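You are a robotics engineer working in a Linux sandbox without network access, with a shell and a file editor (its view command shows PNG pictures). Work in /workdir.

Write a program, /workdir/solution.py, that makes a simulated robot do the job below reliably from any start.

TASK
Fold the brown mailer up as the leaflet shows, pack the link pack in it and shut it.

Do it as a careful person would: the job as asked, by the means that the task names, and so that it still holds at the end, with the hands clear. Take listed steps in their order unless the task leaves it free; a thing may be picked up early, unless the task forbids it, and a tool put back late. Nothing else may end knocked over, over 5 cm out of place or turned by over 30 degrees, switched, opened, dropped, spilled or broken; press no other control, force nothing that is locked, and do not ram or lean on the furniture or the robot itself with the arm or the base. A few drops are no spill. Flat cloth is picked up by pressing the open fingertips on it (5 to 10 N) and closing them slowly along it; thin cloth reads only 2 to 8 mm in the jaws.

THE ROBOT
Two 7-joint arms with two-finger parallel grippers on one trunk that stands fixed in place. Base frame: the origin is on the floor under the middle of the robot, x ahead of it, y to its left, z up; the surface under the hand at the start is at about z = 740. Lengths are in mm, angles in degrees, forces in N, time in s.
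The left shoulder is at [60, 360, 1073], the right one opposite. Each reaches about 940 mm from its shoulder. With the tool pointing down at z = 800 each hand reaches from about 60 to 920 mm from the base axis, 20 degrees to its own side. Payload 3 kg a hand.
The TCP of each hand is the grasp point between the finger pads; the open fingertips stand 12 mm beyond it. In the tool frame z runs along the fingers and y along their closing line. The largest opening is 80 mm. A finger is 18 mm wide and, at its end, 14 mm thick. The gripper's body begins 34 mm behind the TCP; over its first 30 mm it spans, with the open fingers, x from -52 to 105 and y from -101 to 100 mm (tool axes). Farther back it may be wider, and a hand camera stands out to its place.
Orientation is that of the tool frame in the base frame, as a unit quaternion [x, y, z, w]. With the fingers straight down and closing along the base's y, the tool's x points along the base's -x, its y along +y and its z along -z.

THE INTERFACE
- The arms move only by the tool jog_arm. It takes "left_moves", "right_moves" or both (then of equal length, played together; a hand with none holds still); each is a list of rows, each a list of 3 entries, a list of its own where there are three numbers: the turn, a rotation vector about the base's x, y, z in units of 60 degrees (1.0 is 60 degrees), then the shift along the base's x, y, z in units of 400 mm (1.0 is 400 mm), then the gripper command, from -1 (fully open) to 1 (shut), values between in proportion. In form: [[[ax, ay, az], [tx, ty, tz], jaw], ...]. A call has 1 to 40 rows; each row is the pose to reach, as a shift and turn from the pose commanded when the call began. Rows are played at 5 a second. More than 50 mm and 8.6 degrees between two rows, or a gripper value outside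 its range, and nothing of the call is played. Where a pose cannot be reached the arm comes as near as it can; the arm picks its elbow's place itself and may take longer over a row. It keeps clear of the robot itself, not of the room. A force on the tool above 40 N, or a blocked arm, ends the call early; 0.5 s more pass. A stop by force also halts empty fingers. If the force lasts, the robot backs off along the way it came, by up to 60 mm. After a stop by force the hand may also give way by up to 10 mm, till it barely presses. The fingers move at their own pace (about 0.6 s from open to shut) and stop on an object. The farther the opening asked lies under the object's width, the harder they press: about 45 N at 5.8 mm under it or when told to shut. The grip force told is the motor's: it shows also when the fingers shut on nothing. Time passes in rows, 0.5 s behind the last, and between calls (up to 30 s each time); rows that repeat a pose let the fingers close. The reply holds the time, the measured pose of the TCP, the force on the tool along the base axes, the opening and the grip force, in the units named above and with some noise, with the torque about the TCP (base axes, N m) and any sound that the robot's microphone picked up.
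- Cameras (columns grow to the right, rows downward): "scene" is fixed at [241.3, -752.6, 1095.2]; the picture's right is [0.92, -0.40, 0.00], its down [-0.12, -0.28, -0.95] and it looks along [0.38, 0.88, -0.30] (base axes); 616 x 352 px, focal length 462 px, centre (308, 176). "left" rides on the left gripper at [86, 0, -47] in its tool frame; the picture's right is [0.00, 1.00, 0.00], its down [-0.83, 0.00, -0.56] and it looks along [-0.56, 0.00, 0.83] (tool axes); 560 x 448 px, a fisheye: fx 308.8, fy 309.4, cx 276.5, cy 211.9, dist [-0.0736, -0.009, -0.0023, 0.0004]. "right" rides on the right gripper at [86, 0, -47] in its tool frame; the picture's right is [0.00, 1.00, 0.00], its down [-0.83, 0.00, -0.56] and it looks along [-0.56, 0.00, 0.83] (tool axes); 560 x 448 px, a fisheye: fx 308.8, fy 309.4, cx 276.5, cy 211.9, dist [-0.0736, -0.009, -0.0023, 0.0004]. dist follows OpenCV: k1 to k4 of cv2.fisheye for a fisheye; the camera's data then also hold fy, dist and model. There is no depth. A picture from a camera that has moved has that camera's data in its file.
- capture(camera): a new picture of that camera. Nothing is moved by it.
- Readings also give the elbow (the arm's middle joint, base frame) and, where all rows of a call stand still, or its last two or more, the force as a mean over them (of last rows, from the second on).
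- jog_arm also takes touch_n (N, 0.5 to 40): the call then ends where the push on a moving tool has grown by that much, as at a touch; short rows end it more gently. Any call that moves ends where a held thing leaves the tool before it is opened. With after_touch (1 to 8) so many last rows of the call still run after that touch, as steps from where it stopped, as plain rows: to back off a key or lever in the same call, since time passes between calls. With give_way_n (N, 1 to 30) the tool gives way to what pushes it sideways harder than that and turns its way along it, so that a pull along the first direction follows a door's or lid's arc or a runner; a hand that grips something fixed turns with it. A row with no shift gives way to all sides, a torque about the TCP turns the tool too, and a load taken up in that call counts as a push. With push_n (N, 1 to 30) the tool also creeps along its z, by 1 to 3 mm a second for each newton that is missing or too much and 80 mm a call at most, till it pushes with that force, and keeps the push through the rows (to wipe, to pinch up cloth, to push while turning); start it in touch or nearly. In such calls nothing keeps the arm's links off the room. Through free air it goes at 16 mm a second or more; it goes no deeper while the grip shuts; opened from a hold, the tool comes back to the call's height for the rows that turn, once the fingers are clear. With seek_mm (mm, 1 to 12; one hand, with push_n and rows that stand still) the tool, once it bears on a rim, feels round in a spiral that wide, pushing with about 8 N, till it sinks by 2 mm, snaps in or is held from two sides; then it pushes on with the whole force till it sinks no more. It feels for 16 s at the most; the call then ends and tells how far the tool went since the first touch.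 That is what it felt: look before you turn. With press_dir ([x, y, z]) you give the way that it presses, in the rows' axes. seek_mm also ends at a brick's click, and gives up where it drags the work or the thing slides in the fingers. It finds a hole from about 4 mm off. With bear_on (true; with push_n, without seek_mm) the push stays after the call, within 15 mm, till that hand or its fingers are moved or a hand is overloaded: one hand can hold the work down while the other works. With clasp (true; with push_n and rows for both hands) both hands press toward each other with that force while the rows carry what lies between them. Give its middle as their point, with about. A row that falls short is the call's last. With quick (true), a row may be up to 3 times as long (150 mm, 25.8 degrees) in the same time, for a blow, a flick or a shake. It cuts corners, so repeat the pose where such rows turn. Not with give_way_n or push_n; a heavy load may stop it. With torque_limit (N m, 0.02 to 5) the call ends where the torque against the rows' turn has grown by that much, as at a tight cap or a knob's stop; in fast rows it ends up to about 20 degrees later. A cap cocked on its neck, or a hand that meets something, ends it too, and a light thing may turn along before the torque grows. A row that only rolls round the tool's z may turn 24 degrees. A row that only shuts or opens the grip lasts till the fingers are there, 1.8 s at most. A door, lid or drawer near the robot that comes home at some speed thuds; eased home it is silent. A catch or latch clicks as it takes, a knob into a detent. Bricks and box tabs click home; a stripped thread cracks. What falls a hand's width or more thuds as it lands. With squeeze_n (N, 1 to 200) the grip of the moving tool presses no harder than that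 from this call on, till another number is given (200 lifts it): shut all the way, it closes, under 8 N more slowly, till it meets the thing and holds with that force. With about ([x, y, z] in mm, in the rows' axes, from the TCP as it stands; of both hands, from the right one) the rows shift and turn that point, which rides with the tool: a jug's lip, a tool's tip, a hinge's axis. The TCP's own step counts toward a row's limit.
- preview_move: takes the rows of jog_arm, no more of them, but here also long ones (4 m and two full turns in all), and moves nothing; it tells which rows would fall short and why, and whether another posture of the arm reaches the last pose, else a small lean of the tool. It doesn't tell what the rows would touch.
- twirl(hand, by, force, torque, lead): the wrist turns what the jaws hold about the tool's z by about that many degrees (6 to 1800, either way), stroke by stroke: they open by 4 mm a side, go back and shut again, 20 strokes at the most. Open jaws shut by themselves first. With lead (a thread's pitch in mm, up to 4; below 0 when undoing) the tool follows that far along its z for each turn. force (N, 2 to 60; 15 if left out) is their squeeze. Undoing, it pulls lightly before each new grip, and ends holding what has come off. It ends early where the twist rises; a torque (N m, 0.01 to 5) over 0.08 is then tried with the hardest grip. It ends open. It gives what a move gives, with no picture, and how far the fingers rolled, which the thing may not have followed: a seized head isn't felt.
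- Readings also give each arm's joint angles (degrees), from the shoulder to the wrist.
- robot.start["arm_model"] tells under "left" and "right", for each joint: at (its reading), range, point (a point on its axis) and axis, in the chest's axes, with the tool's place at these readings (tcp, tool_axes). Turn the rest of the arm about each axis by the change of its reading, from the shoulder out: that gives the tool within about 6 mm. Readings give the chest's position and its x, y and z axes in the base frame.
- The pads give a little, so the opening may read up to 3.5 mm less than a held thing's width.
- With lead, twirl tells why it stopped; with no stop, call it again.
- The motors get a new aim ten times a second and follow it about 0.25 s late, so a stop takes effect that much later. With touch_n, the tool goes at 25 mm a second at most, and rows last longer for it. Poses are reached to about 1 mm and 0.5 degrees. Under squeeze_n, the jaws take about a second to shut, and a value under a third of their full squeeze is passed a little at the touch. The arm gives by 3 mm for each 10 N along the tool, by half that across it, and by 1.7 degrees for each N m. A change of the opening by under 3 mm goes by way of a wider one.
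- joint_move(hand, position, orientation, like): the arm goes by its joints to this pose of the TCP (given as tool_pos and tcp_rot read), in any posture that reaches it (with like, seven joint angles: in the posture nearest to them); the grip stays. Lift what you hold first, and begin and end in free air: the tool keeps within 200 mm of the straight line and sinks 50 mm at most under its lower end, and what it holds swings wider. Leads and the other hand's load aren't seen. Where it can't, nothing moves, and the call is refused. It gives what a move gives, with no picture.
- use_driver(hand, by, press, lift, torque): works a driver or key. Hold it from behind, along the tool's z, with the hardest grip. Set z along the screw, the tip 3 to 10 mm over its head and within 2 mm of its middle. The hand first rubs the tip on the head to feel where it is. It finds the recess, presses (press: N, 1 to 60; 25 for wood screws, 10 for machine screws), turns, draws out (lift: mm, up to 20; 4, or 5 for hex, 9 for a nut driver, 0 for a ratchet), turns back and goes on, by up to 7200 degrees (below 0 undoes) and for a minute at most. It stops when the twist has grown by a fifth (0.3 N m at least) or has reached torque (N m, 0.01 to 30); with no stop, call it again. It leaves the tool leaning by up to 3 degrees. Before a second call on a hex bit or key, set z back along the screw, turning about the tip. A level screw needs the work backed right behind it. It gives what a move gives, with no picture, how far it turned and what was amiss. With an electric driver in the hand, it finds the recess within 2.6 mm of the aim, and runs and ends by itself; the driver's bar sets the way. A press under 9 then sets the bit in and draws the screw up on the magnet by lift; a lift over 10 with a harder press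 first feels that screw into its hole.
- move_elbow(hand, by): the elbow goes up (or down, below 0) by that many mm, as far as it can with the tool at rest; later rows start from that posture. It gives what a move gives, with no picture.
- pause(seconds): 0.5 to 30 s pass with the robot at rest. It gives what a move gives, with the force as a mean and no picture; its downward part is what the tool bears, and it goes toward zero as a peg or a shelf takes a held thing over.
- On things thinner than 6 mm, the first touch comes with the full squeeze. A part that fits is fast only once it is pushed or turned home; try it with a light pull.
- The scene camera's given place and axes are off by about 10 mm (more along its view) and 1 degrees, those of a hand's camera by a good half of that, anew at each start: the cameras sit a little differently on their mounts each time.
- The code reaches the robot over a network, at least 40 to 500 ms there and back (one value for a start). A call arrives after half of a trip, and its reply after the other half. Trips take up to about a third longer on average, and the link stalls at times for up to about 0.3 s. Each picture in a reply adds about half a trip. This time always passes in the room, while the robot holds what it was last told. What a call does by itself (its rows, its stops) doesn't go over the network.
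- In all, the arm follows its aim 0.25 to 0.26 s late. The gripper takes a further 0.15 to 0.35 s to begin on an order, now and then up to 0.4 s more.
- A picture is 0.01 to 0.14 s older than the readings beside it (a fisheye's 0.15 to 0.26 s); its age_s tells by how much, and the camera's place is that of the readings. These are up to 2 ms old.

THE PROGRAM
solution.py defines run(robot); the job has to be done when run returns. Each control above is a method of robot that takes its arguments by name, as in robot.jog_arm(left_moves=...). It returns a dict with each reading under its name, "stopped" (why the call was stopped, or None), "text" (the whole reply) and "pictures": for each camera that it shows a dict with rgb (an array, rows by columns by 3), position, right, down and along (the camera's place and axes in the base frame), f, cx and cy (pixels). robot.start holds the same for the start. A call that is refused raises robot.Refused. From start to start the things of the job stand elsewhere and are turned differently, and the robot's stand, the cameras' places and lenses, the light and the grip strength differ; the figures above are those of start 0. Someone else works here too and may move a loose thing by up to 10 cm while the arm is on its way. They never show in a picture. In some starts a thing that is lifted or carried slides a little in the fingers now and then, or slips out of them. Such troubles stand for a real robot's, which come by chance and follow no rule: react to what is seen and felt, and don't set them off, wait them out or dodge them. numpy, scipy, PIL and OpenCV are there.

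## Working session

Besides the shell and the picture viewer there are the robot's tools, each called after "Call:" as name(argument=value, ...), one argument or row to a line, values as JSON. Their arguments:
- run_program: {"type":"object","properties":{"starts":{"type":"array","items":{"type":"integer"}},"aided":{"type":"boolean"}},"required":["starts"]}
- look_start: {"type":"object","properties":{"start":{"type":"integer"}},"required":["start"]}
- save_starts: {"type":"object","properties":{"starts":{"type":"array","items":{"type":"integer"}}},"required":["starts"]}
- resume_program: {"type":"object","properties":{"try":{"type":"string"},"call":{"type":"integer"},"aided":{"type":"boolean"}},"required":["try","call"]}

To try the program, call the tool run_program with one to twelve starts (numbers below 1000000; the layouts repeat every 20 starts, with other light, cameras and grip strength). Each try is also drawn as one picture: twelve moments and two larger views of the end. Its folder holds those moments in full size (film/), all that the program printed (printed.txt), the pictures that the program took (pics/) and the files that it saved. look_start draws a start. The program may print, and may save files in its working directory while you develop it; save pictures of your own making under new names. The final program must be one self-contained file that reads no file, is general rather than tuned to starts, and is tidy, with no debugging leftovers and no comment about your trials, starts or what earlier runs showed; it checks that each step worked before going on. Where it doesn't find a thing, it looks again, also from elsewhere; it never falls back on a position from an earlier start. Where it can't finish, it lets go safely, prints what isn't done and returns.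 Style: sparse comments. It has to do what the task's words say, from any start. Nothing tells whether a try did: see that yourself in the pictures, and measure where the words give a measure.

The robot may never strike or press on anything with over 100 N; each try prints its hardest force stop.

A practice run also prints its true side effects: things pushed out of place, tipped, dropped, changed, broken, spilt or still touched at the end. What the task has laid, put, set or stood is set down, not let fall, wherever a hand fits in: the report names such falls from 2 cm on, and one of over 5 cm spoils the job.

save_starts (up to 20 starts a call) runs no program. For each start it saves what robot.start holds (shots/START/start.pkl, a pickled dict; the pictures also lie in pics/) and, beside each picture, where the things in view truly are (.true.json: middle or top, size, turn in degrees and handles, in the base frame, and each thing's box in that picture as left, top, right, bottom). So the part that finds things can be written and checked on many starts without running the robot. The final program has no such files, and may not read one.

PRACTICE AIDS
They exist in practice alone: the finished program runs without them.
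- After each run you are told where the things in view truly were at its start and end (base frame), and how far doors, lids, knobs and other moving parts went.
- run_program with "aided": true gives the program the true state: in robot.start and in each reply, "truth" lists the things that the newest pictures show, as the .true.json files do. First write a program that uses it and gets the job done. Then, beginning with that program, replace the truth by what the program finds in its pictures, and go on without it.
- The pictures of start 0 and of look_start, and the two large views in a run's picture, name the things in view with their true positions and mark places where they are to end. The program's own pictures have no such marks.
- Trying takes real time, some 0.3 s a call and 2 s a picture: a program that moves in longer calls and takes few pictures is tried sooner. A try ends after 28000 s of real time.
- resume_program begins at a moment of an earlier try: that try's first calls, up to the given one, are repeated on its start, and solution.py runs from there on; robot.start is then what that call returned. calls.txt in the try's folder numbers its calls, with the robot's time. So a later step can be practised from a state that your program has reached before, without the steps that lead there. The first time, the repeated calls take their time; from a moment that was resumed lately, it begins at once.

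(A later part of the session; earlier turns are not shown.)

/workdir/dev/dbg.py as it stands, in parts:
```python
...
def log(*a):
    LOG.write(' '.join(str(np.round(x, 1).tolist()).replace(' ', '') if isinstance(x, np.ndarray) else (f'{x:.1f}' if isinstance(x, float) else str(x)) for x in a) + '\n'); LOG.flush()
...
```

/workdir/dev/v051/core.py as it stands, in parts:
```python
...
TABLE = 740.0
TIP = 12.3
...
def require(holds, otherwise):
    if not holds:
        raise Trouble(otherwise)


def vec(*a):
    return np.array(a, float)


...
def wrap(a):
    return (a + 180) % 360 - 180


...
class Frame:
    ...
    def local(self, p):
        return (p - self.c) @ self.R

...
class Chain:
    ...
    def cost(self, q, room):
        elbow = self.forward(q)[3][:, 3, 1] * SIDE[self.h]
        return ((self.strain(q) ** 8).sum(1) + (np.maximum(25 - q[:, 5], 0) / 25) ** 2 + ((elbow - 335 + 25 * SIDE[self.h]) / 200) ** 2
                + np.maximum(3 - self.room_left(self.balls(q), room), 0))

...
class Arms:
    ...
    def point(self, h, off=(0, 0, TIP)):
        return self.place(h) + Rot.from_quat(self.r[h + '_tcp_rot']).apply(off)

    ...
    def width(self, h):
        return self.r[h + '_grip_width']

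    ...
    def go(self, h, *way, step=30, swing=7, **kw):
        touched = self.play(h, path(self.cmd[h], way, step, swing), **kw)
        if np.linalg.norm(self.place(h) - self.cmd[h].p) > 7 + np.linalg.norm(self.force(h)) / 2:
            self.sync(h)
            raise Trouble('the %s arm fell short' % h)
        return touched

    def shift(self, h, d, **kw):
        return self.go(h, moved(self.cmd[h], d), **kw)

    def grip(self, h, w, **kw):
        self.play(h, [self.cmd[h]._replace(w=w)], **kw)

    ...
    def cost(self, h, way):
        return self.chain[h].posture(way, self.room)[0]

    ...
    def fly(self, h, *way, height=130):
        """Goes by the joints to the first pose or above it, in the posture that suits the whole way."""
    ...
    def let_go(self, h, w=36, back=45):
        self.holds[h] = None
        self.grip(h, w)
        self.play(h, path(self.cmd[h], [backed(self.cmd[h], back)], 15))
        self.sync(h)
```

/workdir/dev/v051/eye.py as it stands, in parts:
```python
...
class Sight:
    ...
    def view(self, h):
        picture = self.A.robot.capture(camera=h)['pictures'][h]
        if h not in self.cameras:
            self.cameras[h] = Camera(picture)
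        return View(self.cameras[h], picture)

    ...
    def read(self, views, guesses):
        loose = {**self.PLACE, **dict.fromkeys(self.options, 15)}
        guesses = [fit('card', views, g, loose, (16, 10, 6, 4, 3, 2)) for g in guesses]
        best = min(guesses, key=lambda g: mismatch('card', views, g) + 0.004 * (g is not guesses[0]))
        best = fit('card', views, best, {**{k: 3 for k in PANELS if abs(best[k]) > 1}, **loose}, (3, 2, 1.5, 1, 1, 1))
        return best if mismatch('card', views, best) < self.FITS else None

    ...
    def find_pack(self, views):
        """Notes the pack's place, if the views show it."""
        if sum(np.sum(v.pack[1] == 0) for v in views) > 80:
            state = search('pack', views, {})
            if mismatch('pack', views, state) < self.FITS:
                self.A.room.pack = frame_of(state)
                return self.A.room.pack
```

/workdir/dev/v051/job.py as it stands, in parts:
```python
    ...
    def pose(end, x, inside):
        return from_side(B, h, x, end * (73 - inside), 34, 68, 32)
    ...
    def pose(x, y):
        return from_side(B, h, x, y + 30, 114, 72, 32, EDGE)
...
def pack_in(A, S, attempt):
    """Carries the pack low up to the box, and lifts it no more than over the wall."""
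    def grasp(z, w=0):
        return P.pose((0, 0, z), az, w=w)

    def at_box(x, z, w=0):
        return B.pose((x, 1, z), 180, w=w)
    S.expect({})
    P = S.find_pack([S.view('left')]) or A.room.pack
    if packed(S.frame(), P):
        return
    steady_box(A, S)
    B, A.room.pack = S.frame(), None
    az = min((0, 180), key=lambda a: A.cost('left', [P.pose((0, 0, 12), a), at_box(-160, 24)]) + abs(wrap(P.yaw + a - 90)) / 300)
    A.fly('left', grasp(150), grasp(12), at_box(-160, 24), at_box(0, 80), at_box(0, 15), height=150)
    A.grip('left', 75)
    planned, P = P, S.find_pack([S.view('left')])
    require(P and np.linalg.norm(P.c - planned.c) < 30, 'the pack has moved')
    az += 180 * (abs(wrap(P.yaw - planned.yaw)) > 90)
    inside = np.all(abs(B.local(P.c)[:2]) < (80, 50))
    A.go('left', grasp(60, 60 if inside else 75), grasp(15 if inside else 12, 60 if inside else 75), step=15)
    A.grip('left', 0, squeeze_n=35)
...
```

```bash
cd /workdir && python3 - <<'E'
j=open('dev/job.py').read()
old=j[j.index("    az = min((0, 180), key=lambda a: A.cost('left', [P.pose"):j.index("    P = S.find_pack([S.view('left')])\n    require(P and packed")]
new='''    az = min((0, 180), key=lambda a: A.cost('left', [P.pose((0, 0, 16), a), at_box(-160, 28)]) + abs(wrap(P.yaw + a - 90)) / 300)
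    A.fly('left', grasp(150), grasp(16), at_box(-160, 28), at_box(0, 80), at_box(0, 19), height=150)
    A.grip('left', 75)
    planned, P = P, S.find_pack([S.view('left')])
    require(P and np.linalg.norm(P.c - planned.c) < 30, 'the pack has moved')
    az += 180 * (abs(wrap(P.yaw - planned.yaw)) > 90)
    inside = np.all(abs(B.local(P.c)[:2]) < (80, 50))
    A.go('left', grasp(60, 60 if inside else 75), grasp(19 if inside else 16, 60 if inside else 75), step=15)
    A.grip('left', 0, squeeze_n=35)
    require(46 < A.width('left') < 56, 'the pack is not in the jaws')
    A.holds['left'], A.room.pack = 'pack', None
    A.shift('left', vec(0, 0, 12), step=6)
    if not inside:
        A.go('left', at_box(-160, 28), step=20)
        A.go('left', at_box(-150, 76), at_box(0, 76), step=20)
    A.go('left', at_box(0, min(62, A.cmd['left'].p[2] - TABLE - TIP)), step=6)
    A.go('left', at_box(0, 15), step=4, touch_n=6)
    require(B.local(A.point('left'))[2] < 32, 'the pack does not go down into the box')
    A.let_go('left', 56, 115)
'''
j=j.replace(old,new)
open('dev/job.py','w').write(j)
E
./mkd
```

```text
(no output)
```

Call:
run_program(
  starts=[0,4,10,13],
  aided=true,
)

```text
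start 0: the program ran to its end; ended at 910 s after 441 calls; force stops 0; side effects: none; picture: runs/052_start0/film.png
truly, at the start (base frame, mm): brown mailer middle [512.0, -82.0, 741.0], turned 119.0 degrees; link pack middle [705.0, 158.0, 755.0], turned 112.0 degrees; brown mailer inside top [508.0, -84.0, 743.0], turned 119.0 degrees; brown mailer left inner wall middle [591.0, -222.0, 741.0], turned to -0.0 degrees (shut 90.0, open 0.0); brown mailer left wall top middle [578.0, -199.0, 741.0], turned to -0.0 degrees (shut 90.0, open 0.0); brown mailer left outer wall middle [565.0, -175.0, 741.0], turned to -0.0 degrees (shut 90.0, open 0.0); brown mailer left back ear middle [497.0, -207.0, 741.0], turned to 0.0 degrees (shut 90.0, open 0.0); brown mailer left front ear middle [626.0, -134.0, 741.0], turned to -0.0 degrees (shut 90.0, open 0.0); brown mailer left lid wing middle [424.0, -233.0, 741.0], turned to 0.0 degrees (shut 90.0, open 0.0); brown mailer back wall middle [446.0, -119.0, 741.0], turned to -0.0 degrees (shut 90.0, open 0.0); brown mailer front wall middle [577.0, -45.0, 741.0], turned to 0.0 degrees (shut 90.0, open 0.0); brown mailer right front ear middle [526.0, 44.0, 741.0], turned to -0.0 degrees (shut 90.0, open 0.0); brown mailer lid middle [381.0, -155.0, 741.0], turned to -0.0 degrees (shut 90.0, open 0.0); brown mailer right inner wall middle [432.0, 59.0, 741.0], turned to 0.0 degrees (shut 90.0, open 0.0); brown mailer right wall top middle [445.0, 36.0, 741.0], turned to 0.0 degrees (shut 90.0, open 0.0); brown mailer tuck flap middle [320.0, -190.0, 741.0], turned to -0.0 degrees (shut 90.0, open 0.0)
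truly, at the end (base frame, mm): brown mailer middle [438.0, -102.0, 742.0], turned -90.0 degrees; brown mailer inside top [442.0, -102.0, 743.0], turned -90.0 degrees; brown mailer right wall top middle [439.0, -183.0, 789.0], turned to 95.1 degrees (shut 90.0, open 0.0); brown mailer right outer wall middle [439.0, -186.0, 766.0], turned to 89.4 degrees (shut 90.0, open 0.0); brown mailer right front ear middle [407.0, -183.0, 766.0], turned to 89.4 degrees (shut 90.0, open 0.0); brown mailer right lid wing middle [438.0, -173.0, 770.0], turned to 93.7 degrees (shut 90.0, open 0.0); brown mailer right inner wall middle [439.0, -179.0, 766.0], turned to 84.5 degrees (shut 90.0, open 0.0); brown mailer lid middle [438.0, -102.0, 787.0], turned to 91.0 degrees (shut 90.0, open 0.0); brown mailer back wall middle [489.0, -102.0, 766.0], turned to 91.6 degrees (shut 90.0, open 0.0); brown mailer tuck flap middle [389.0, -103.0, 765.0], turned to 88.4 degrees (shut 90.0, open 0.0); brown mailer front wall middle [384.0, -103.0, 765.0], turned to 85.3 degrees (shut 90.0, open 0.0); brown mailer left wall top middle [437.0, -22.0, 790.0], turned to 90.0 degrees (shut 90.0, open 0.0); brown mailer left outer wall middle [437.0, -19.0, 766.0], turned to 89.4 degrees (shut 90.0, open 0.0); brown mailer left front ear middle [406.0, -22.0, 766.0], turned to 89.4 degrees (shut 90.0, open 0.0); brown mailer left inner wall middle [437.0, -26.0, 766.0], turned to 89.2 degrees (shut 90.0, open 0.0); brown mailer left lid wing middle [437.0, -30.0, 770.0], turned to 89.8 degrees (shut 90.0, open 0.0)
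truly, parts that move: brown mailer left inner wall turns from 90 (shut) to 0 (open) degrees: -0 at the start, -0 to 111.2 on the way, 89.2 at the end; brown mailer left wall top turns from 90 (shut) to 0 (open) degrees: -0 at the start, -0.4 to 98 on the way, 90 at the end; brown mailer left outer wall turns from 90 (shut) to 0 (open) degrees: -0 at the start, -0 to 90.1 on the way, 89.4 at the end; brown mailer left back ear turns from 90 (shut) to 0 (open) degrees: 0 at the start, -51.4 to 172 on the way, 89.4 at the end; brown mailer left front ear turns from 90 (shut) to 0 (open) degrees: -0 at the start, -62.6 to 167.4 on the way, 89.4 at the end; brown mailer left lid wing turns from 90 (shut) to 0 (open) degrees: 0 at the start, -0.2 to 162.3 on the way, 89.8 at the end; brown mailer back wall turns from 90 (shut) to 0 (open) degrees: -0 at the start, -0 to 155.1 on the way, 91.6 at the end; brown mailer front wall turns from 90 (shut) to 0 (open) degrees: 0 at the start, 0 to 156.1 on the way, 85.3 at the end

start 4: the program ran to its end; ended at 291 s after 174 calls; force stops 4, the hardest at 54 N; side effects: none; picture: runs/052_start4/film.png
truly, at the start (base frame, mm): brown mailer middle [422.0, -69.0, 741.0], turned -118.0 degrees; link pack middle [486.0, 260.0, 755.0], turned -82.0 degrees; brown mailer inside top [426.0, -71.0, 743.0], turned -118.0 degrees; brown mailer right lid wing middle [514.0, -218.0, 741.0], turned to 0.0 degrees (shut 90.0, open 0.0); brown mailer tuck flap middle [616.0, -172.0, 741.0], turned to -0.0 degrees (shut 90.0, open 0.0); brown mailer lid middle [554.0, -139.0, 741.0], turned to -0.0 degrees (shut 90.0, open 0.0); brown mailer right back ear middle [440.0, -194.0, 741.0], turned to 0.0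 degrees (shut 90.0, open 0.0); brown mailer back wall middle [489.0, -104.0, 741.0], turned to -0.0 degrees (shut 90.0, open 0.0); brown mailer left lid wing middle [597.0, -61.0, 741.0], turned to 0.0 degrees (shut 90.0, open 0.0); brown mailer left inner wall middle [498.0, 74.0, 741.0], turned to 0.0 degrees (shut 90.0, open 0.0); leaflet middle [744.0, 14.0, 873.0], turned -81.0 degrees; brown mailer right outer wall middle [372.0, -164.0, 741.0], turned to -0.0 degrees (shut 90.0, open 0.0); brown mailer right wall top middle [359.0, -188.0, 741.0], turned to -0.0 degrees (shut 90.0, open 0.0); brown mailer right inner wall middle [347.0, -212.0, 741.0], turned to 0.0 degrees (shut 90.0, open 0.0); brown mailer left wall top middle [485.0, 50.0, 741.0], turned to -0.0 degrees (shut 90.0, open 0.0); brown mailer left outer wall middle [472.0, 26.0, 741.0], turned to -0.0 degrees (shut 90.0, open 0.0)
truly, at the end (base frame, mm): brown mailer middle [431.0, -74.0, 741.0], turned -117.0 degrees; link pack middle [486.0, 260.0, 755.0], turned -82.0 degrees; brown mailer inside top [434.0, -76.0, 743.0], turned -117.0 degrees; brown mailer right lid wing middle [525.0, -222.0, 742.0], turned to -0.0 degrees (shut 90.0, open 0.0); brown mailer right back ear middle [451.0, -199.0, 742.0], turned to 0.0 degrees (shut 90.0, open 0.0); brown mailer right inner wall middle [358.0, -218.0, 742.0], turned to -0.0 degrees (shut 90.0, open 0.0); brown mailer right wall top middle [370.0, -195.0, 742.0], turned to -0.0 degrees (shut 90.0, open 0.0); brown mailer right outer wall middle [383.0, -170.0, 742.0], turned to 0.0 degrees (shut 90.0, open 0.0); brown mailer left inner wall middle [503.0, 70.0, 742.0], turned to -0.0 degrees (shut 90.0, open 0.0); brown mailer left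 front ear middle [413.0, 49.0, 752.0], turned to 0.0 degrees (shut 90.0, open 0.0); brown mailer right front ear middle [321.0, -133.0, 752.0], turned to -0.0 degrees (shut 90.0, open 0.0); brown mailer lid middle [564.0, -141.0, 742.0], turned to -0.0 degrees (shut 90.0, open 0.0); brown mailer left wall top middle [492.0, 46.0, 742.0], turned to -0.0 degrees (shut 90.0, open 0.0); brown mailer back wall middle [498.0, -108.0, 742.0], turned to 0.0 degrees (shut 90.0, open 0.0); brown mailer tuck flap middle [627.0, -173.0, 742.0], turned to -0.0 degrees (shut 90.0, open 0.0); brown mailer left outer wall middle [479.0, 22.0, 742.0], turned to 0.1 degrees (shut 90.0, open 0.0)
truly, parts that move: brown mailer right lid wing turns from 90 (shut) to 0 (open) degrees: 0 at the start, 0 to 0 on the way, -0 at the end; brown mailer tuck flap turns from 90 (shut) to 0 (open) degrees: -0 at the start, -0 to -0 on the way, -0 at the end; brown mailer lid turns from 90 (shut) to 0 (open) degrees: -0 at the start, -0 to -0 on the way, -0 at the end; brown mailer right back ear turns from 90 (shut) to 0 (open) degrees: 0 at the start, 0 to 0 on the way, 0 at the end; brown mailer back wall turns from 90 (shut) to 0 (open) degrees: -0 at the start, -0 to 0.1 on the way, 0 at the end; brown mailer left lid wing turns from 90 (shut) to 0 (open) degrees: 0 at the start, 0 to 0 on the way, 0 at the end; brown mailer left inner wall turns from 90 (shut) to 0 (open) degrees: 0 at the start, 0 to 0 on the way, -0 at the end; brown mailer right outer wall turns from 90 (shut) to 0 (open) degrees: -0 at the start, -0 to -0 on the way, 0 at the end
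Not done: raise the front wall, raise the back wall, fold the right ears in, fold the left ears in, roll the left side in, roll the right side in, fold the left wing, fold the right wing, crease the tuck flap and open the lid, put the pack in, shut the lid. Reason: stopped in row 8 (right hand): the force on the tool passed its limit at 40 N (the readings are from after the stop); the commanded pose is now the measured one.

start 10: the program ran to its end; ended at 902 s after 406 calls; force stops 2, the hardest at 40 N; side effects: none; picture: runs/052_start10/film.png
truly, at the start (base frame, mm): brown mailer middle [456.0, 94.0, 741.0], turned 178.0 degrees; link pack middle [365.0, 436.0, 755.0], turned -133.0 degrees; brown mailer inside top [455.0, 90.0, 743.0], turned 178.0 degrees; leaflet middle [768.0, 120.0, 873.0], turned -101.0 degrees; brown mailer left inner wall middle [617.0, 89.0, 741.0], turned to 0.0 degrees (shut 90.0, open 0.0); brown mailer left wall top middle [590.0, 90.0, 741.0], turned to -0.0 degrees (shut 90.0, open 0.0); brown mailer left back ear middle [555.0, 17.0, 741.0], turned to 0.0 degrees (shut 90.0, open 0.0); brown mailer left outer wall middle [563.0, 91.0, 741.0], turned to -0.0 degrees (shut 90.0, open 0.0); brown mailer left lid wing middle [540.0, -60.0, 741.0], turned to 0.0 degrees (shut 90.0, open 0.0); brown mailer left front ear middle [560.0, 165.0, 741.0], turned to -0.0 degrees (shut 90.0, open 0.0); brown mailer back wall middle [453.0, 18.0, 741.0], turned to -0.0 degrees (shut 90.0, open 0.0); brown mailer lid middle [451.0, -56.0, 741.0], turned to -0.0 degrees (shut 90.0, open 0.0); brown mailer right front ear middle [356.0, 171.0, 741.0], turned to -0.0 degrees (shut 90.0, open 0.0); brown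 mailer front wall middle [458.0, 169.0, 741.0], turned to 0.0 degrees (shut 90.0, open 0.0); brown mailer tuck flap middle [449.0, -126.0, 741.0], turned to -0.0 degrees (shut 90.0, open 0.0); brown mailer right back ear middle [352.0, 22.0, 741.0], turned to 0.0 degrees (shut 90.0, open 0.0)
truly, at the end (base frame, mm): brown mailer inside top [424.0, -73.0, 743.0], turned -89.0 degrees; brown mailer right wall top middle [421.0, -153.0, 789.0], turned to 94.9 degrees (shut 90.0, open 0.0); brown mailer right outer wall middle [421.0, -157.0, 766.0], turned to 89.4 degrees (shut 90.0, open 0.0); brown mailer right lid wing middle [421.0, -145.0, 770.0], turned to 92.1 degrees (shut 90.0, open 0.0); brown mailer right inner wall middle [421.0, -150.0, 766.0], turned to 84.2 degrees (shut 90.0, open 0.0); brown mailer right front ear middle [390.0, -154.0, 766.0], turned to 89.4 degrees (shut 90.0, open 0.0); brown mailer lid middle [420.0, -73.0, 787.0], turned to 91.0 degrees (shut 90.0, open 0.0); brown mailer left wall top middle [419.0, 7.0, 790.0], turned to 80.8 degrees (shut 90.0, open 0.0); brown mailer back wall middle [471.0, -73.0, 766.0], turned to 91.6 degrees (shut 90.0, open 0.0); brown mailer left outer wall middle [419.0, 10.0, 766.0], turned to 89.5 degrees (shut 90.0, open 0.0); brown mailer tuck flap middle [371.0, -74.0, 764.0], turned to 88.3 degrees (shut 90.0, open 0.0); brown mailer left inner wall middle [419.0, 3.0, 767.0], turned to 98.2 degrees (shut 90.0, open 0.0); brown mailer front wall middle [366.0, -74.0, 765.0], turned to 85.2 degrees (shut 90.0, open 0.0); brown mailer left front ear middle [387.0, 6.0, 766.0], turned to 89.4 degrees (shut 90.0, open 0.0); brown mailer left lid wing middle [419.0, -3.0, 770.0], turned to 94.7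 degrees (shut 90.0, open 0.0); leaflet middle [768.0, 120.0, 873.0], turned -101.0 degrees
truly, parts that move: brown mailer left inner wall turns from 90 (shut) to 0 (open) degrees: 0 at the start, 0 to 107.8 on the way, 98.2 at the end; brown mailer left wall top turns from 90 (shut) to 0 (open) degrees: -0 at the start, -0 to 98.2 on the way, 80.8 at the end; brown mailer left back ear turns from 90 (shut) to 0 (open) degrees: 0 at the start, -53.2 to 169.6 on the way, 89.4 at the end; brown mailer left outer wall turns from 90 (shut) to 0 (open) degrees: -0 at the start, -0 to 90.7 on the way, 89.5 at the end; brown mailer left lid wing turns from 90 (shut) to 0 (open) degrees: 0 at the start, -0.2 to 172 on the way, 94.7 at the end; brown mailer left front ear turns from 90 (shut) to 0 (open) degrees: -0 at the start, -66.1 to 164.9 on the way, 89.4 at the end; brown mailer back wall turns from 90 (shut) to 0 (open) degrees: -0 at the start, -0 to 155.1 on the way, 91.6 at the end; brown mailer lid turns from 90 (shut) to 0 (open) degrees: -0 at the start, -84.1 to 91 on the way, 91 at the end

start 13: the program ran to its end; ended at 959 s after 496 calls; force stops 3, the hardest at 40 N; side effects: none; picture: runs/052_start13/film.png
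truly, at the start (base frame, mm): brown mailer middle [512.0, -30.0, 741.0], turned -72.0 degrees; link pack middle [412.0, 262.0, 755.0], turned -37.0 degrees; brown mailer inside top [516.0, -29.0, 743.0], turned -72.0 degrees; brown mailer right inner wall middle [561.0, -184.0, 741.0], turned to 0.0 degrees (shut 90.0, open 0.0); brown mailer right wall top middle [553.0, -159.0, 741.0], turned to -0.0 degrees (shut 90.0, open 0.0); brown mailer right outer wall middle [545.0, -133.0, 741.0], turned to -0.0 degrees (shut 90.0, open 0.0); brown mailer right back ear middle [614.0, -105.0, 741.0], turned to 0.0 degrees (shut 90.0, open 0.0); brown mailer right front ear middle [472.0, -150.0, 741.0], turned to -0.0 degrees (shut 90.0, open 0.0); brown mailer right lid wing middle [683.0, -69.0, 741.0], turned to 0.0 degrees (shut 90.0, open 0.0); leaflet middle [840.0, -104.0, 873.0], turned -105.0 degrees; brown mailer back wall middle [584.0, -7.0, 741.0], turned to -0.0 degrees (shut 90.0, open 0.0); brown mailer left inner wall middle [463.0, 124.0, 741.0], turned to 0.0 degrees (shut 90.0, open 0.0); brown mailer left wall top middle [471.0, 98.0, 741.0], turned to -0.0 degrees (shut 90.0, open 0.0); brown mailer left back ear middle [552.0, 90.0, 741.0], turned to 0.0 degrees (shut 90.0, open 0.0); brown mailer front wall middle [440.0, -53.0, 741.0], turned to 0.0 degrees (shut 90.0, open 0.0); brown mailer lid middle [654.0, 15.0, 741.0], turned to -0.0 degrees (shut 90.0, open 0.0)
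truly, at the end (base frame, mm): brown mailer inside top [476.0, -73.0, 743.0], turned -90.0 degrees; brown mailer right wall top middle [472.0, -153.0, 789.0], turned to 94.9 degrees (shut 90.0, open 0.0); brown mailer right outer wall middle [472.0, -156.0, 766.0], turned to 89.4 degrees (shut 90.0, open 0.0); brown mailer right front ear middle [441.0, -153.0, 766.0], turned to 89.4 degrees (shut 90.0, open 0.0); brown mailer right lid wing middle [472.0, -144.0, 770.0], turned to 91.0 degrees (shut 90.0, open 0.0); brown mailer right inner wall middle [472.0, -149.0, 766.0], turned to 84.2 degrees (shut 90.0, open 0.0); brown mailer lid middle [472.0, -73.0, 787.0], turned to 91.0 degrees (shut 90.0, open 0.0); brown mailer left wall top middle [472.0, 8.0, 790.0], turned to 90.3 degrees (shut 90.0, open 0.0); brown mailer front wall middle [419.0, -73.0, 765.0], turned to 85.2 degrees (shut 90.0, open 0.0); brown mailer tuck flap middle [423.0, -73.0, 764.0], turned to 88.3 degrees (shut 90.0, open 0.0); brown mailer left outer wall middle [472.0, 11.0, 766.0], turned to 89.4 degrees (shut 90.0, open 0.0); brown mailer left front ear middle [441.0, 7.0, 766.0], turned to 89.4 degrees (shut 90.0, open 0.0); brown mailer left inner wall middle [472.0, 4.0, 766.0], turned to 88.8 degrees (shut 90.0, open 0.0); brown mailer left lid wing middle [472.0, 0.0, 770.0], turned to 89.4 degrees (shut 90.0, open 0.0); brown mailer back wall middle [523.0, -73.0, 766.0], turned to 91.6 degrees (shut 90.0, open 0.0)
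truly, parts that move: brown mailer right inner wall turns from 90 (shut) to 0 (open) degrees: 0 at the start, 0 to 102 on the way, 84.2 at the end; brown mailer right wall top turns from 90 (shut) to 0 (open) degrees: -0 at the start, -0.4 to 98.3 on the way, 94.9 at the end; brown mailer right outer wall turns from 90 (shut) to 0 (open) degrees: -0 at the start, -0 to 90.5 on the way, 89.4 at the end; brown mailer right back ear turns from 90 (shut) to 0 (open) degrees: 0 at the start, -47.2 to 172 on the way, 89.4 at the end; brown mailer right front ear turns from 90 (shut) to 0 (open) degrees: -0 at the start, -60.3 to 160.2 on the way, 89.4 at the end; brown mailer right lid wing turns from 90 (shut) to 0 (open) degrees: 0 at the start, -0.2 to 163.2 on the way, 91 at the end; brown mailer back wall turns from 90 (shut) to 0 (open) degrees: -0 at the start, -0 to 153.9 on the way, 91.6 at the end; brown mailer left inner wall turns from 90 (shut) to 0 (open) degrees: 0 at the start, 0 to 110.9 on the way, 88.8 at the end
```

```bash
cd /workdir; for s in 0 4 10 13; do echo "#### $s"; grep -E '^[=!]|m=0.(0[5-9]|[1-9])' runs/052_start$s/log.txt | sed -E 's/ (lbe|lfe|lo|lt|li|rbe|rfe|ro|rt|ri)(8[7-9]|9[0-2]|-2[0-9])//g; s/stopped in //; s/; the commanded.*//; s/\(the readings.*//' | grep -v 'STOP.*seat.*left the tool' | cut -c1-170; done
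```

```text
#### 0
== 0 find the blank and the pack call 0 t 0.0 
== 1 raise the front wall call 15 t 28.2 
== 2 raise the back wall call 56 t 116.2 F90
== 3 fold the right ears in call 106 t 222.6 F90 B90
== 4 fold the left ears in call 137 t 291.2 F88 B88 rbe95
== 5 roll the left side in call 173 t 364.7 F88 B88 lbe95 rbe95
== 6 roll the right side in call 212 t 441.2 F88 B87 rbe95
! TROUBLE 260 roll_side:351 the side wall has not latched
! TROUBLE 303 roll_side:351 the side wall has not latched
== 7 fold the left wing call 346 t 713.0 F88 B87
== 8 fold the right wing call 367 t 749.7 F88 B87 T2 lw90
== 9 crease the tuck flap and open the lid call 392 t 795.4 F88 B87 T2 lw90 rw94
== 10 put the pack in call 407 t 828.8 F87 B87 L-45 T55 lw90 rt95 ri85 rw94
== 11 shut the lid call 423 t 858.5 F87 B85 L-45 T54 lw90 rt95 ri85 rw94
== end 441 908.6 F85 B92 L91 T88 lw90 rt95 ri84 rw94
#### 4
== 0 find the blank and the pack call 0 t 0.0 
== 1 raise the front wall call 16 t 27.5 
# look 46 raise_front:115 m=0.053 d [0.7,0.4,0.2] F15/15 0.6s
! TROUBLE 46 raise_front:116 the front wall slipped off the finger
# look 74 raise_front:111 m=0.066 d [0.2,0.9,-0.3] F12/15 1.2s
# look 90 raise_front:115 m=0.063 d [1.5,-0.1,0.6] F28/29 0.6s
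! STOP 91 raise_front:118 row 9 (right hand): the force on the tool passed its limit at 40 N 
! TROUBLE 91 raise_front:118 row 9 (right hand): the force on the tool passed its limit at 40 N 
# look 115 raise_front:111 m=0.062 d [-0.8,1.3,0.5] F30/29 0.7s
! STOP 116 raise_front:118 row 9 (left hand): the force on the tool passed its limit at 40 N 
! TROUBLE 116 raise_front:118 row 9 (left hand): the force on the tool passed its limit at 40 N 
# look 140 raise_front:111 m=0.060 d [-0.7,1.3,0.6] F30/29 0.7s
! STOP 141 raise_front:118 row 9 (left hand): the force on the tool passed its limit at 54 N 
! TROUBLE 141 raise_front:118 row 9 (left hand): the force on the tool passed its limit at 54 N 
# look 165 raise_front:111 m=0.057 d [0.8,0.1,0.5] F29/29 0.7s
! STOP 166 raise_front:118 row 8 (right hand): the force on the tool passed its limit at 40 N 
! TROUBLE 166 raise_front:118 row 8 (right hand): the force on the tool passed its limit at 40 N 
! GAVE UP row 8 (right hand): the force on the tool passed its limit at 40 N 
== end 174 291.1 F29
#### 10
== 0 find the blank and the pack call 0 t 0.0 
== 1 raise the front wall call 19 t 36.9 
# look 33 raise_front:111 m=0.060 d [-1.0,-0.1,-0.1] F-2/0 0.6s
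# look 43 raise_front:115 m=0.081 d [-1.0,-1.4,-0.7] F24/23 0.6s
! STOP 44 raise_front:118 row 9 (left hand): the force on the tool passed its limit at 40 N 
! TROUBLE 44 raise_front:118 row 9 (left hand): the force on the tool passed its limit at 40 N 
# look 62 raise_front:102 m=0.053 d [-0.5,-0.0,-0.0] F33/23 0.8s
# look 68 raise_front:111 m=0.057 d [-0.4,-0.9,-0.3] F25/23 1.2s
! STOP 69 raise_front:118 row 9 (left hand): the force on the tool passed its limit at 40 N 
! TROUBLE 69 raise_front:118 row 9 (left hand): the force on the tool passed its limit at 40 N 
== 2 raise the back wall call 106 t 221.0 F92 lfe-33 rfe-33
== 3 fold the right ears in call 156 t 336.4 F91 B91 lfe-33 rfe-33
== 4 fold the left ears in call 187 t 409.2 F88 B88 lfe-33 rbe96 rfe93
== 5 roll the left side in call 224 t 489.9 F88 B89 lbe95 rbe96 rfe93
== 6 roll the right side in call 263 t 577.0 F88 B87 lt80 li98 rbe96 rfe93
== 7 fold the left wing call 311 t 687.5 F88 B87 lt81 li98
== 8 fold the right wing call 332 t 729.5 F88 B88 T2 lt81 li98 lw95
== 9 crease the tuck flap and open the lid call 357 t 777.7 F88 B88 T2 lt81 li98 lw95 rw92
== 10 put the pack in call 372 t 813.5 F88 B90 L-46 T55 lt81 li98 lw95 rt95 ri84 rw92
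== 11 shut the lid call 388 t 846.7 F88 B89 L-46 T54 lt81 li98 lw95 rt95 ri84 rw92
# look 393 shut_lid:511 m=0.053 d [-0.1,1.1,-0.5] L-45/-46 T51/54/81/98 rbe104/89/95 2.0s
== end 406 900.7 F85 B92 L91 T88 lt81 li98 lw95 rt95 ri84 rw92
#### 13
== 0 find the blank and the pack call 0 t 0.0 
== 1 raise the front wall call 16 t 28.6 
# look 21 raise_front:102 m=0.055 d [-1.6,-0.2,-0.0] F-1/0 0.6s
# look 30 raise_front:111 m=0.059 d [0.1,1.3,-0.3] F1/0 0.6s
# look 46 raise_front:115 m=0.069 d [-0.8,0.4,0.3] F20/22 0.7s
! STOP 47 raise_front:118 row 9 (left hand): the force on the tool passed its limit at 40 N 
! TROUBLE 47 raise_front:118 row 9 (left hand): the force on the tool passed its limit at 40 N 
# look 65 raise_front:102 m=0.052 d [-0.8,-0.1,0.1] F21/22 0.7s
# look 71 raise_front:111 m=0.066 d [-1.9,0.1,0.3] F19/22 0.6s
! STOP 72 raise_front:118 row 9 (left hand): the force on the tool passed its limit at 40 N 
! TROUBLE 72 raise_front:118 row 9 (left hand): the force on the tool passed its limit at 40 N 
! STOP 97 raise_front:118 row 5 (left hand): the force on the tool passed its limit at 40 N 
! TROUBLE 97 raise_front:118 row 5 (left hand): the force on the tool passed its limit at 40 N 
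== 2 raise the back wall call 137 t 243.3 F90
== 3 fold the right ears in call 187 t 352.2 F90 B89
== 4 fold the left ears in call 218 t 416.7 F87 B87 rbe96
== 5 roll the left side in call 254 t 485.7 F88 B87 lbe94 lfe93 rbe95
== 6 roll the right side in call 292 t 558.6 F87 B86 rbe95
== 7 fold the left wing call 339 t 647.1 F88 B86
# look 351 fold_wing:406 m=0.050 d [-0.7,0.6,-0.8] lw2/0 rbe95/89 rfe95/89 ro104/89 1.2s
== 8 fold the right wing call 360 t 681.4 F88 B87 L2 lw90
# look 369 take_tuck:383<fold_wing:403 m=0.050 d [1.0,-0.9,0.3] lw114/90 rbe94/89 rfe94/89 ro100/89 rw1/-0 1.2s
== 9 crease the tuck flap and open the lid call 385 t 725.8 F88 B87 L2 lw90 rw91
! TROUBLE 400 open_lid:449 the lid does not stay back
== 10 put the pack in call 430 t 825.9 F88 B89 L-47 T56 lw89 rt94 ri85 rw91
! TROUBLE 437 pack_in:479 the pack is not in the jaws
! STOP 442 withdraw:537 row 5 (left hand): the arm was blocked (forearm on something outside)
! TROUBLE 442 withdraw:537 row 5 (left hand): the arm was blocked (forearm on something outside)
! STOP 445 withdraw:537 row 2 (left hand): the arm was blocked
! TROUBLE 445 withdraw:537 row 2 (left hand): the arm was blocked
== 11 shut the lid call 478 t 910.2 F88 B89 L-47 T56 lw90 rt95 ri84 rw91
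== end 496 958.3 F85 B92 L91 T88 lw89 rt95 ri84 rw91
```

```bash
cd /workdir && cat > lr <<'E'
#!/bin/bash
# lr RUN from to : compact log lines of a run by call number
awk -v a=$2 -v b=$3 '{n=($1=="#"||$1=="!")?$3:$1; if($1=="==")n=a; if(n+0>=a&&n+0<=b&&$1!="==")print}' runs/$1*/log.txt | sed -E 's/ (lbe|lfe|lo|lt|li|rbe|rfe|ro|rt|ri)(8[7-9]|9[0-2]|-2[0-9])//g; s/stopped in //; s/; the commanded.*//; s/\(the readings.*//; s/\.0([], ]|$)/\1/g; s/, /,/g; s/<[a-z_]*:/</; s/^  //; s/ o / /; s/,74[12]\]/]/' | cut -c1-160
E
chmod +x lr; ./lr 052_start4 21 47 | grep -v 'prise:6[0-3]'; ./lr 052_start4 88 91;  ./lr 052_start10 41 44; ./view 052_start4 90,91 '180,10;240,20;90,80' 3 1.6 | cut -c1-300
```

```text
# look 21 raise_front:102 m=0.035 d [0.4,0.5,0.3] F0/0 0.6s
22 raise_front:103 L [-25,16.4,16.1] F [1,0,0] w 80 |  [422,-69] -118
23 raise_front:104 R [25.8,-134.7,59.4] F [-1,-1,1] w 0.1 |  [422,-69] -118
24 raise_front:107 R [25.2,-115.1,2.3] F [0,0,1] w 0.1 |  [422,-69] -118
25 raise_front:108 R [24.4,-115.3,0.5] F [0,0,0] w 0.1 |  [422,-69] -118
26 raise_front:109 R [24.4,-115.3,0.5] F [0,0,1] w 0.1 |  [422,-69] -118
27 raise_front:110 L [-25.5,15.9,9] F [0,0,0] w 80 |  [422,-69] -118
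28 raise_front:110 L [-25.4,16,8.6] F [-5,-9,29] w 80 |  [422,-69] -118
# look 30 raise_front:111 m=0.045 d [0.3,0.5,0.2] F-2/0 0.7s
31 prise:66<113 R [24.8,-108.2,0.8] F [0,0,0] w 0.1 |  [422,-69] -118
32 prise:67<113 R [24.8,-108.2,0.7] F [0,0,-1] w 0.1 |  [422,-69] -118
33 prise:66<113 R [24.9,-108,0.7] F [2,-9,4] w 0.1 |  [422,-69] -118
34 prise:67<113 R [24.9,-107.9,0.7] F [2,-8,3] w 0.1 |  [422,-69] -118
35 prise:66<113 R [25.4,-107,0.8] F [3,-14,1] w 0.1 |  [423,-70] -118
36 prise:67<113 R [25.4,-106.7,0.8] F [3,-14,2] w 0.1 |  [423,-70] -118
37 prise:66<113 R [26.3,-104.8,2.1] F [4,-16,-1] w 0.1 | F2 [425,-71] -117
38 prise:67<113 R [26.3,-104.6,2.1] F [4,-15,0] w 0.1 | F2 [425,-71] -117
39 prise:66<113 R [26.4,-104.3,2.1] F [4,-17,0] w 0.1 | F2 [425,-71] -117
40 prise:67<113 R [26.2,-104.2,2.1] F [5,-16,0] w 0.1 | F2 [425,-71] -117
41 prise:66<113 R [26.6,-103.1,2.3] F [3,-18,0] w 0.1 | F2 [426,-72] -117
42 prise:67<113 R [26.5,-103,2.3] F [4,-17,0] w 0.1 | F2 [426,-72] -117
43 prise:75<113 R [24.5,-79.7,37.8] F [0,0,0] w 0.1 | F15 [427,-72] -117
44 raise_front:114 R [24.7,-124.1,37.5] F [0,-1,0] w 0.1 | F15 [427,-72] -117
# look 46 raise_front:115 m=0.053 d [0.7,0.4,0.2] F15/15 0.6s
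! TROUBLE 46 raise_front:116 the front wall slipped off the finger
47 withdraw:532 R [22.2,-131,37.6] F [-1,0,0] w 36 | F15 [427,-72] -117
88 raise_front:114 R [26.5,-123,40.7] F [1,0,0] w 0 | F29 [430,-74] -117
# look 90 raise_front:115 m=0.063 d [1.5,-0.1,0.6] F28/29 0.6s
91 raise_front:118 R [24.1,-107.2,5.8] F [10,-2,19] w 12.4 | F29 [430,-74] -117
! STOP 91 raise_front:118 row 9 (right hand): the force on the tool passed its limit at 40 N 
! TROUBLE 91 raise_front:118 row 9 (right hand): the force on the tool passed its limit at 40 N 
41 raise_front:114 L [-24.1,-129,36.5] F [0,-1,0] w 0 | F23 [456,93] 178
# look 43 raise_front:115 m=0.081 d [-1,-1.4,-0.7] F24/23 0.6s
44 raise_front:118 L [-25.2,-110.5,5.7] F [0,0,0] w 14.3 | F23 [456,93] 178
! STOP 44 raise_front:118 row 9 (left hand): the force on the tool passed its limit at 40 N 
! TROUBLE 44 raise_front:118 row 9 (left hand): the force on the tool passed its limit at 40 N 
90 LR [(28.2, 'L:cam', 'R:cam'), (35.5, 'L:cam', 'R:stalk')] [(-0.6, 'L:f+', 'c:base'), (-0.6, 'L:f-', 'c:base'), (2.0, 'L:f+', 'c:left outer wall')]
91 LR [(56.8, 'L:cam', 'R:cam')] [(0.1, 'L:f+', 'c:base'), (0.2, 'L:f-', 'c:base'), (2.2, 'L:f+', 'c:left outer wall')]
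```

View /workdir/dev/t.png

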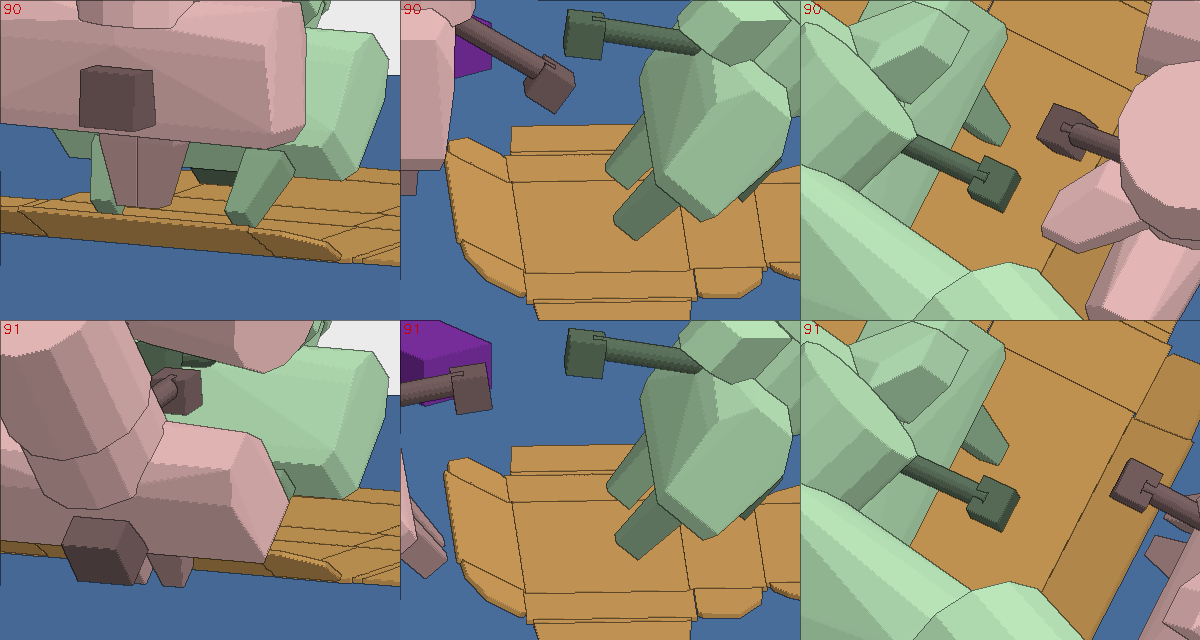

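```bash
cd /workdir && ./lr 052_start0 236 346 | grep -vE 'STOP|withdraw|take_front|seat:308' | cut -c1-140 | head -64
```

```text
236 roll_side:340 R [203,-2.8,89.5] F [-1,0,-1] w 0 | F88 B87 rbe95 ro42 [447,-101] -90
# look 238 roll_side:341 m=0.015 d [0.4,-2.9,0.1] B92/87 rbe99/95 ro45/42 rt3/0 ri-3/1 1.5s
239 roll_side:342 R [201.6,-2.8,40.3] F [0,-1,1] w 30 | F88 B87 rbe95 ro42 [446,-101] -90
240 roll_side:343 R [73.2,-3,46.8] F [0,-1,4] w 30.6 | F88 B87 rbe95 rt70 ri10 [446,-101] -90
241 roll_side:344 L [-49.9,-52.6,26.7] F [-1,1,-1] w 36 | F88 B87 rbe95 rt71 ri10 [446,-101] -90
242 roll_side:344 L [-71.1,-53.7,64.8] F [1,0,1] w 36 | F88 B87 rbe95 rt73 ri8 [446,-102] -90
243 roll_side:345 L [-70.7,-53.3,158.4] F [0,0,0] w 36 | F88 B87 rbe95 rt74 ri7 [446,-102] -90
244 roll_side:345 L [-414,-8.4,278] F [0,0,-1] w 36 | F88 B87 rbe95 rt75 ri7 [446,-102] -90
245 roll_side:346 R [70.7,-3.1,12.4] F [0,0,2] w 30.1 | F88 B87 rbe93 rt99 ri52 [446,-105] -90
251 seat:309<347 R [79.7,-2.9,11.3] F [0,1,-1] w 9.3 | F88 B87 rt70 ri110 [447,-103] -90
252 seat:310<347 R [78.4,-1.8,4.1] F [0,-6,26] w 9.2 | F88 B87 [447,-102] -90 heard: click
253 roll_side:348 R [78.4,-2.2,4.4] F [0,-1,1] w 40.3 | F88 B87 [447,-102] -90
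254 roll_side:348 R [80.5,-3.5,66.6] F [0,0,1] w 40.3 | F88 B87 [447,-102] -90
255 roll_side:349 R [80.6,-32.8,67.5] F [1,0,0] w 40.3 | F88 B87 [447,-102] -90
256 inspect:268<350 R [80.2,-33.4,117.8] F [0,0,-1] w 40.3 | F88 B87 [447,-102] -90
257 inspect:268<350 R [129.2,-152.9,122.6] F [0,-1,0] w 40.3 | F88 B87 [447,-102] -90
258 inspect:268<350 R [228.2,-0.1,160.8] F [1,2,0] w 40.3 | F88 B87 [447,-102] -90
# look 260 inspect:269<350 m=0.007 d [0.6,1.6,0.3] rbe99/89 ro78/89 rt82/91 ri77/88 1.6s
! TROUBLE 260 roll_side:351 the side wall has not latched
265  L [-310,-10.8,358.7] F [0,0,0] w 36 | F88 B87 [447,-102] -90
266  R [109.3,-12.7,358.4] F [0,-1,0] w 48.3 | F88 B87 [447,-102] -90
# look 268  m=0.003 d [1.2,0.1,0.4] rbe99/89/89 rt84/91 ri77/88 1.9s
# pack 268  [704.5,157.5,111.6] [705,158,755] 112
279 roll_side:340 R [202.8,-2.6,90] F [1,0,0] w 48.3 | F88 B87 [446,-103,743] -90
# look 281 roll_side:341 m=0.011 d [-0.5,2.4,0.6] rbe99/89/89 rt84/91 ri77/88 1.7s
282 roll_side:342 R [202.5,-4.2,39.3] F [0,0,0] w 30.2 | F88 B87 [446,-103,743] -90
283 roll_side:343 R [74.2,-3.1,45.9] F [2,0,2] w 30.5 | F88 B87 [446,-102,743] -90
284 roll_side:344 L [-47.7,-52.3,28.7] F [-1,0,0] w 35.7 | F88 B87 [446,-102] -90
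285 roll_side:344 L [-68.6,-54.1,68.1] F [0,0,-1] w 35.7 | F88 B87 [446,-102] -90
286 roll_side:345 L [-68.6,-53.7,157.8] F [-1,0,0] w 35.7 | F88 B87 [446,-102] -90
287 roll_side:345 L [-410.8,-4.1,277.8] F [-1,0,0] w 35.7 | F88 B87 [446,-101] -90
288 roll_side:346 R [70.5,-3.4,11.4] F [0,0,0] w 30.4 | F88 B87 [446,-100] -90
294 seat:309<347 R [79.9,-3.4,11.1] F [0,0,1] w 9.2 | F88 B87 [445,-100] -89
295 seat:310<347 R [78.2,-2.3,4.2] F [-1,-4,25] w 9.2 | F88 B87 [445,-99] -89
296 roll_side:348 R [78.5,-1.6,4.5] F [-1,0,0] w 40.3 | F88 B87 [445,-99] -89
297 roll_side:348 R [80.3,-3.7,67.4] F [0,1,0] w 40.3 | F88 B87 [445,-99] -89
298 roll_side:349 R [80.4,-34.6,67.6] F [-1,0,0] w 40.3 | F88 B87 [445,-99] -89
299 inspect:268<350 R [81.3,-33.6,116.8] F [0,0,1] w 40.3 | F88 B87 [445,-99] -89
300 inspect:268<350 R [129.4,-151.7,122.5] F [0,-1,0] w 40.3 | F88 B87 [445,-99] -89
301 inspect:268<350 R [228.3,-1.6,160.8] F [0,0,0] w 40.3 | F88 B87 [445,-99] -89
# look 303 inspect:269<350 m=0.010 d [1.3,1.2,0] rbe99/89 ro63/89 rt55/91 ri50/88 1.9s
! TROUBLE 303 roll_side:351 the side wall has not latched
308  L [-256.3,73.6,358.6] F [0,0,0] w 35.7 | F88 B87 [445,-99] -89
309  R [63.7,67.8,358.7] F [0,1,0] w 48.5 | F88 B87 [445,-99] -89
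# look 311  m=0.004 d [2.1,0,-0.2] rbe99/89/89 rt54/91 ri50/88 1.7s
# pack 311  [704.6,156.9,-68.4] [705,158,755] 112
322 roll_side:340 R [202.4,-2.6,89.5] F [0,0,0] w 48.5 | F88 B87 [446,-104] -90
# look 324 roll_side:341 m=0.003 d [-0,1.5,0.2] rbe99/89/89 rt56/91 ri50/88 1.5s
325 roll_side:342 R [202.6,-3.5,39.6] F [0,0,0] w 35.8 | F88 B87 [446,-104] -90
326 roll_side:343 R [73.7,-3.6,45.9] F [0,1,0] w 30.5 | F88 B87 [446,-103] -90
327 roll_side:344 L [-47.5,-52.6,27.8] F [0,0,0] w 35.6 | F88 B87 [446,-104] -90
328 roll_side:344 L [-68.1,-55.2,67.2] F [1,0,-1] w 35.6 | F88 B87 [446,-103] -90
329 roll_side:345 L [-68.4,-55.8,158.3] F [1,0,0] w 35.6 | F88 B87 [446,-103] -90
330 roll_side:345 L [-412.5,-7.9,277.8] F [-1,1,0] w 35.6 | F88 B87 [446,-103] -90
331 roll_side:346 R [70.4,-2.7,11.8] F [0,-1,0] w 30.5 | F88 B87 [446,-103] -90
337 seat:309<347 R [80,-3.4,11.3] F [0,-1,-1] w 9.2 | F88 B87 [446,-102] -90
338 seat:310<347 R [78.7,-1.9,4.2] F [0,-5,28] w 9.2 | F88 B87 [446,-101] -90
339 roll_side:348 R [78.9,-2,4.5] F [0,0,1] w 40.5 | F88 B87 [446,-101] -90
340 roll_side:348 R [80.3,-4.1,65.2] F [-1,0,0] w 40.5 | F88 B87 [446,-101] -90
341 roll_side:349 R [80.6,-33.5,65.7] F [-1,-1,0] w 40.5 | F88 B87 [446,-101] -90
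342 inspect:268<350 R [82.1,-33.5,118.4] F [1,0,0] w 40.5 | F88 B87 [446,-101] -90
343 inspect:268<350 R [130.1,-151.3,123.1] F [1,0,0] w 40.5 | F88 B87 [446,-101] -90
344 inspect:268<350 R [227.9,-0.1,160.9] F [0,0,0] w 40.5 | F88 B87 [446,-101] -90
# look 346 inspect:269<350 m=0.003 d [-0.2,1.2,0.3] rbe99/89/89/91/88 1.6s
```

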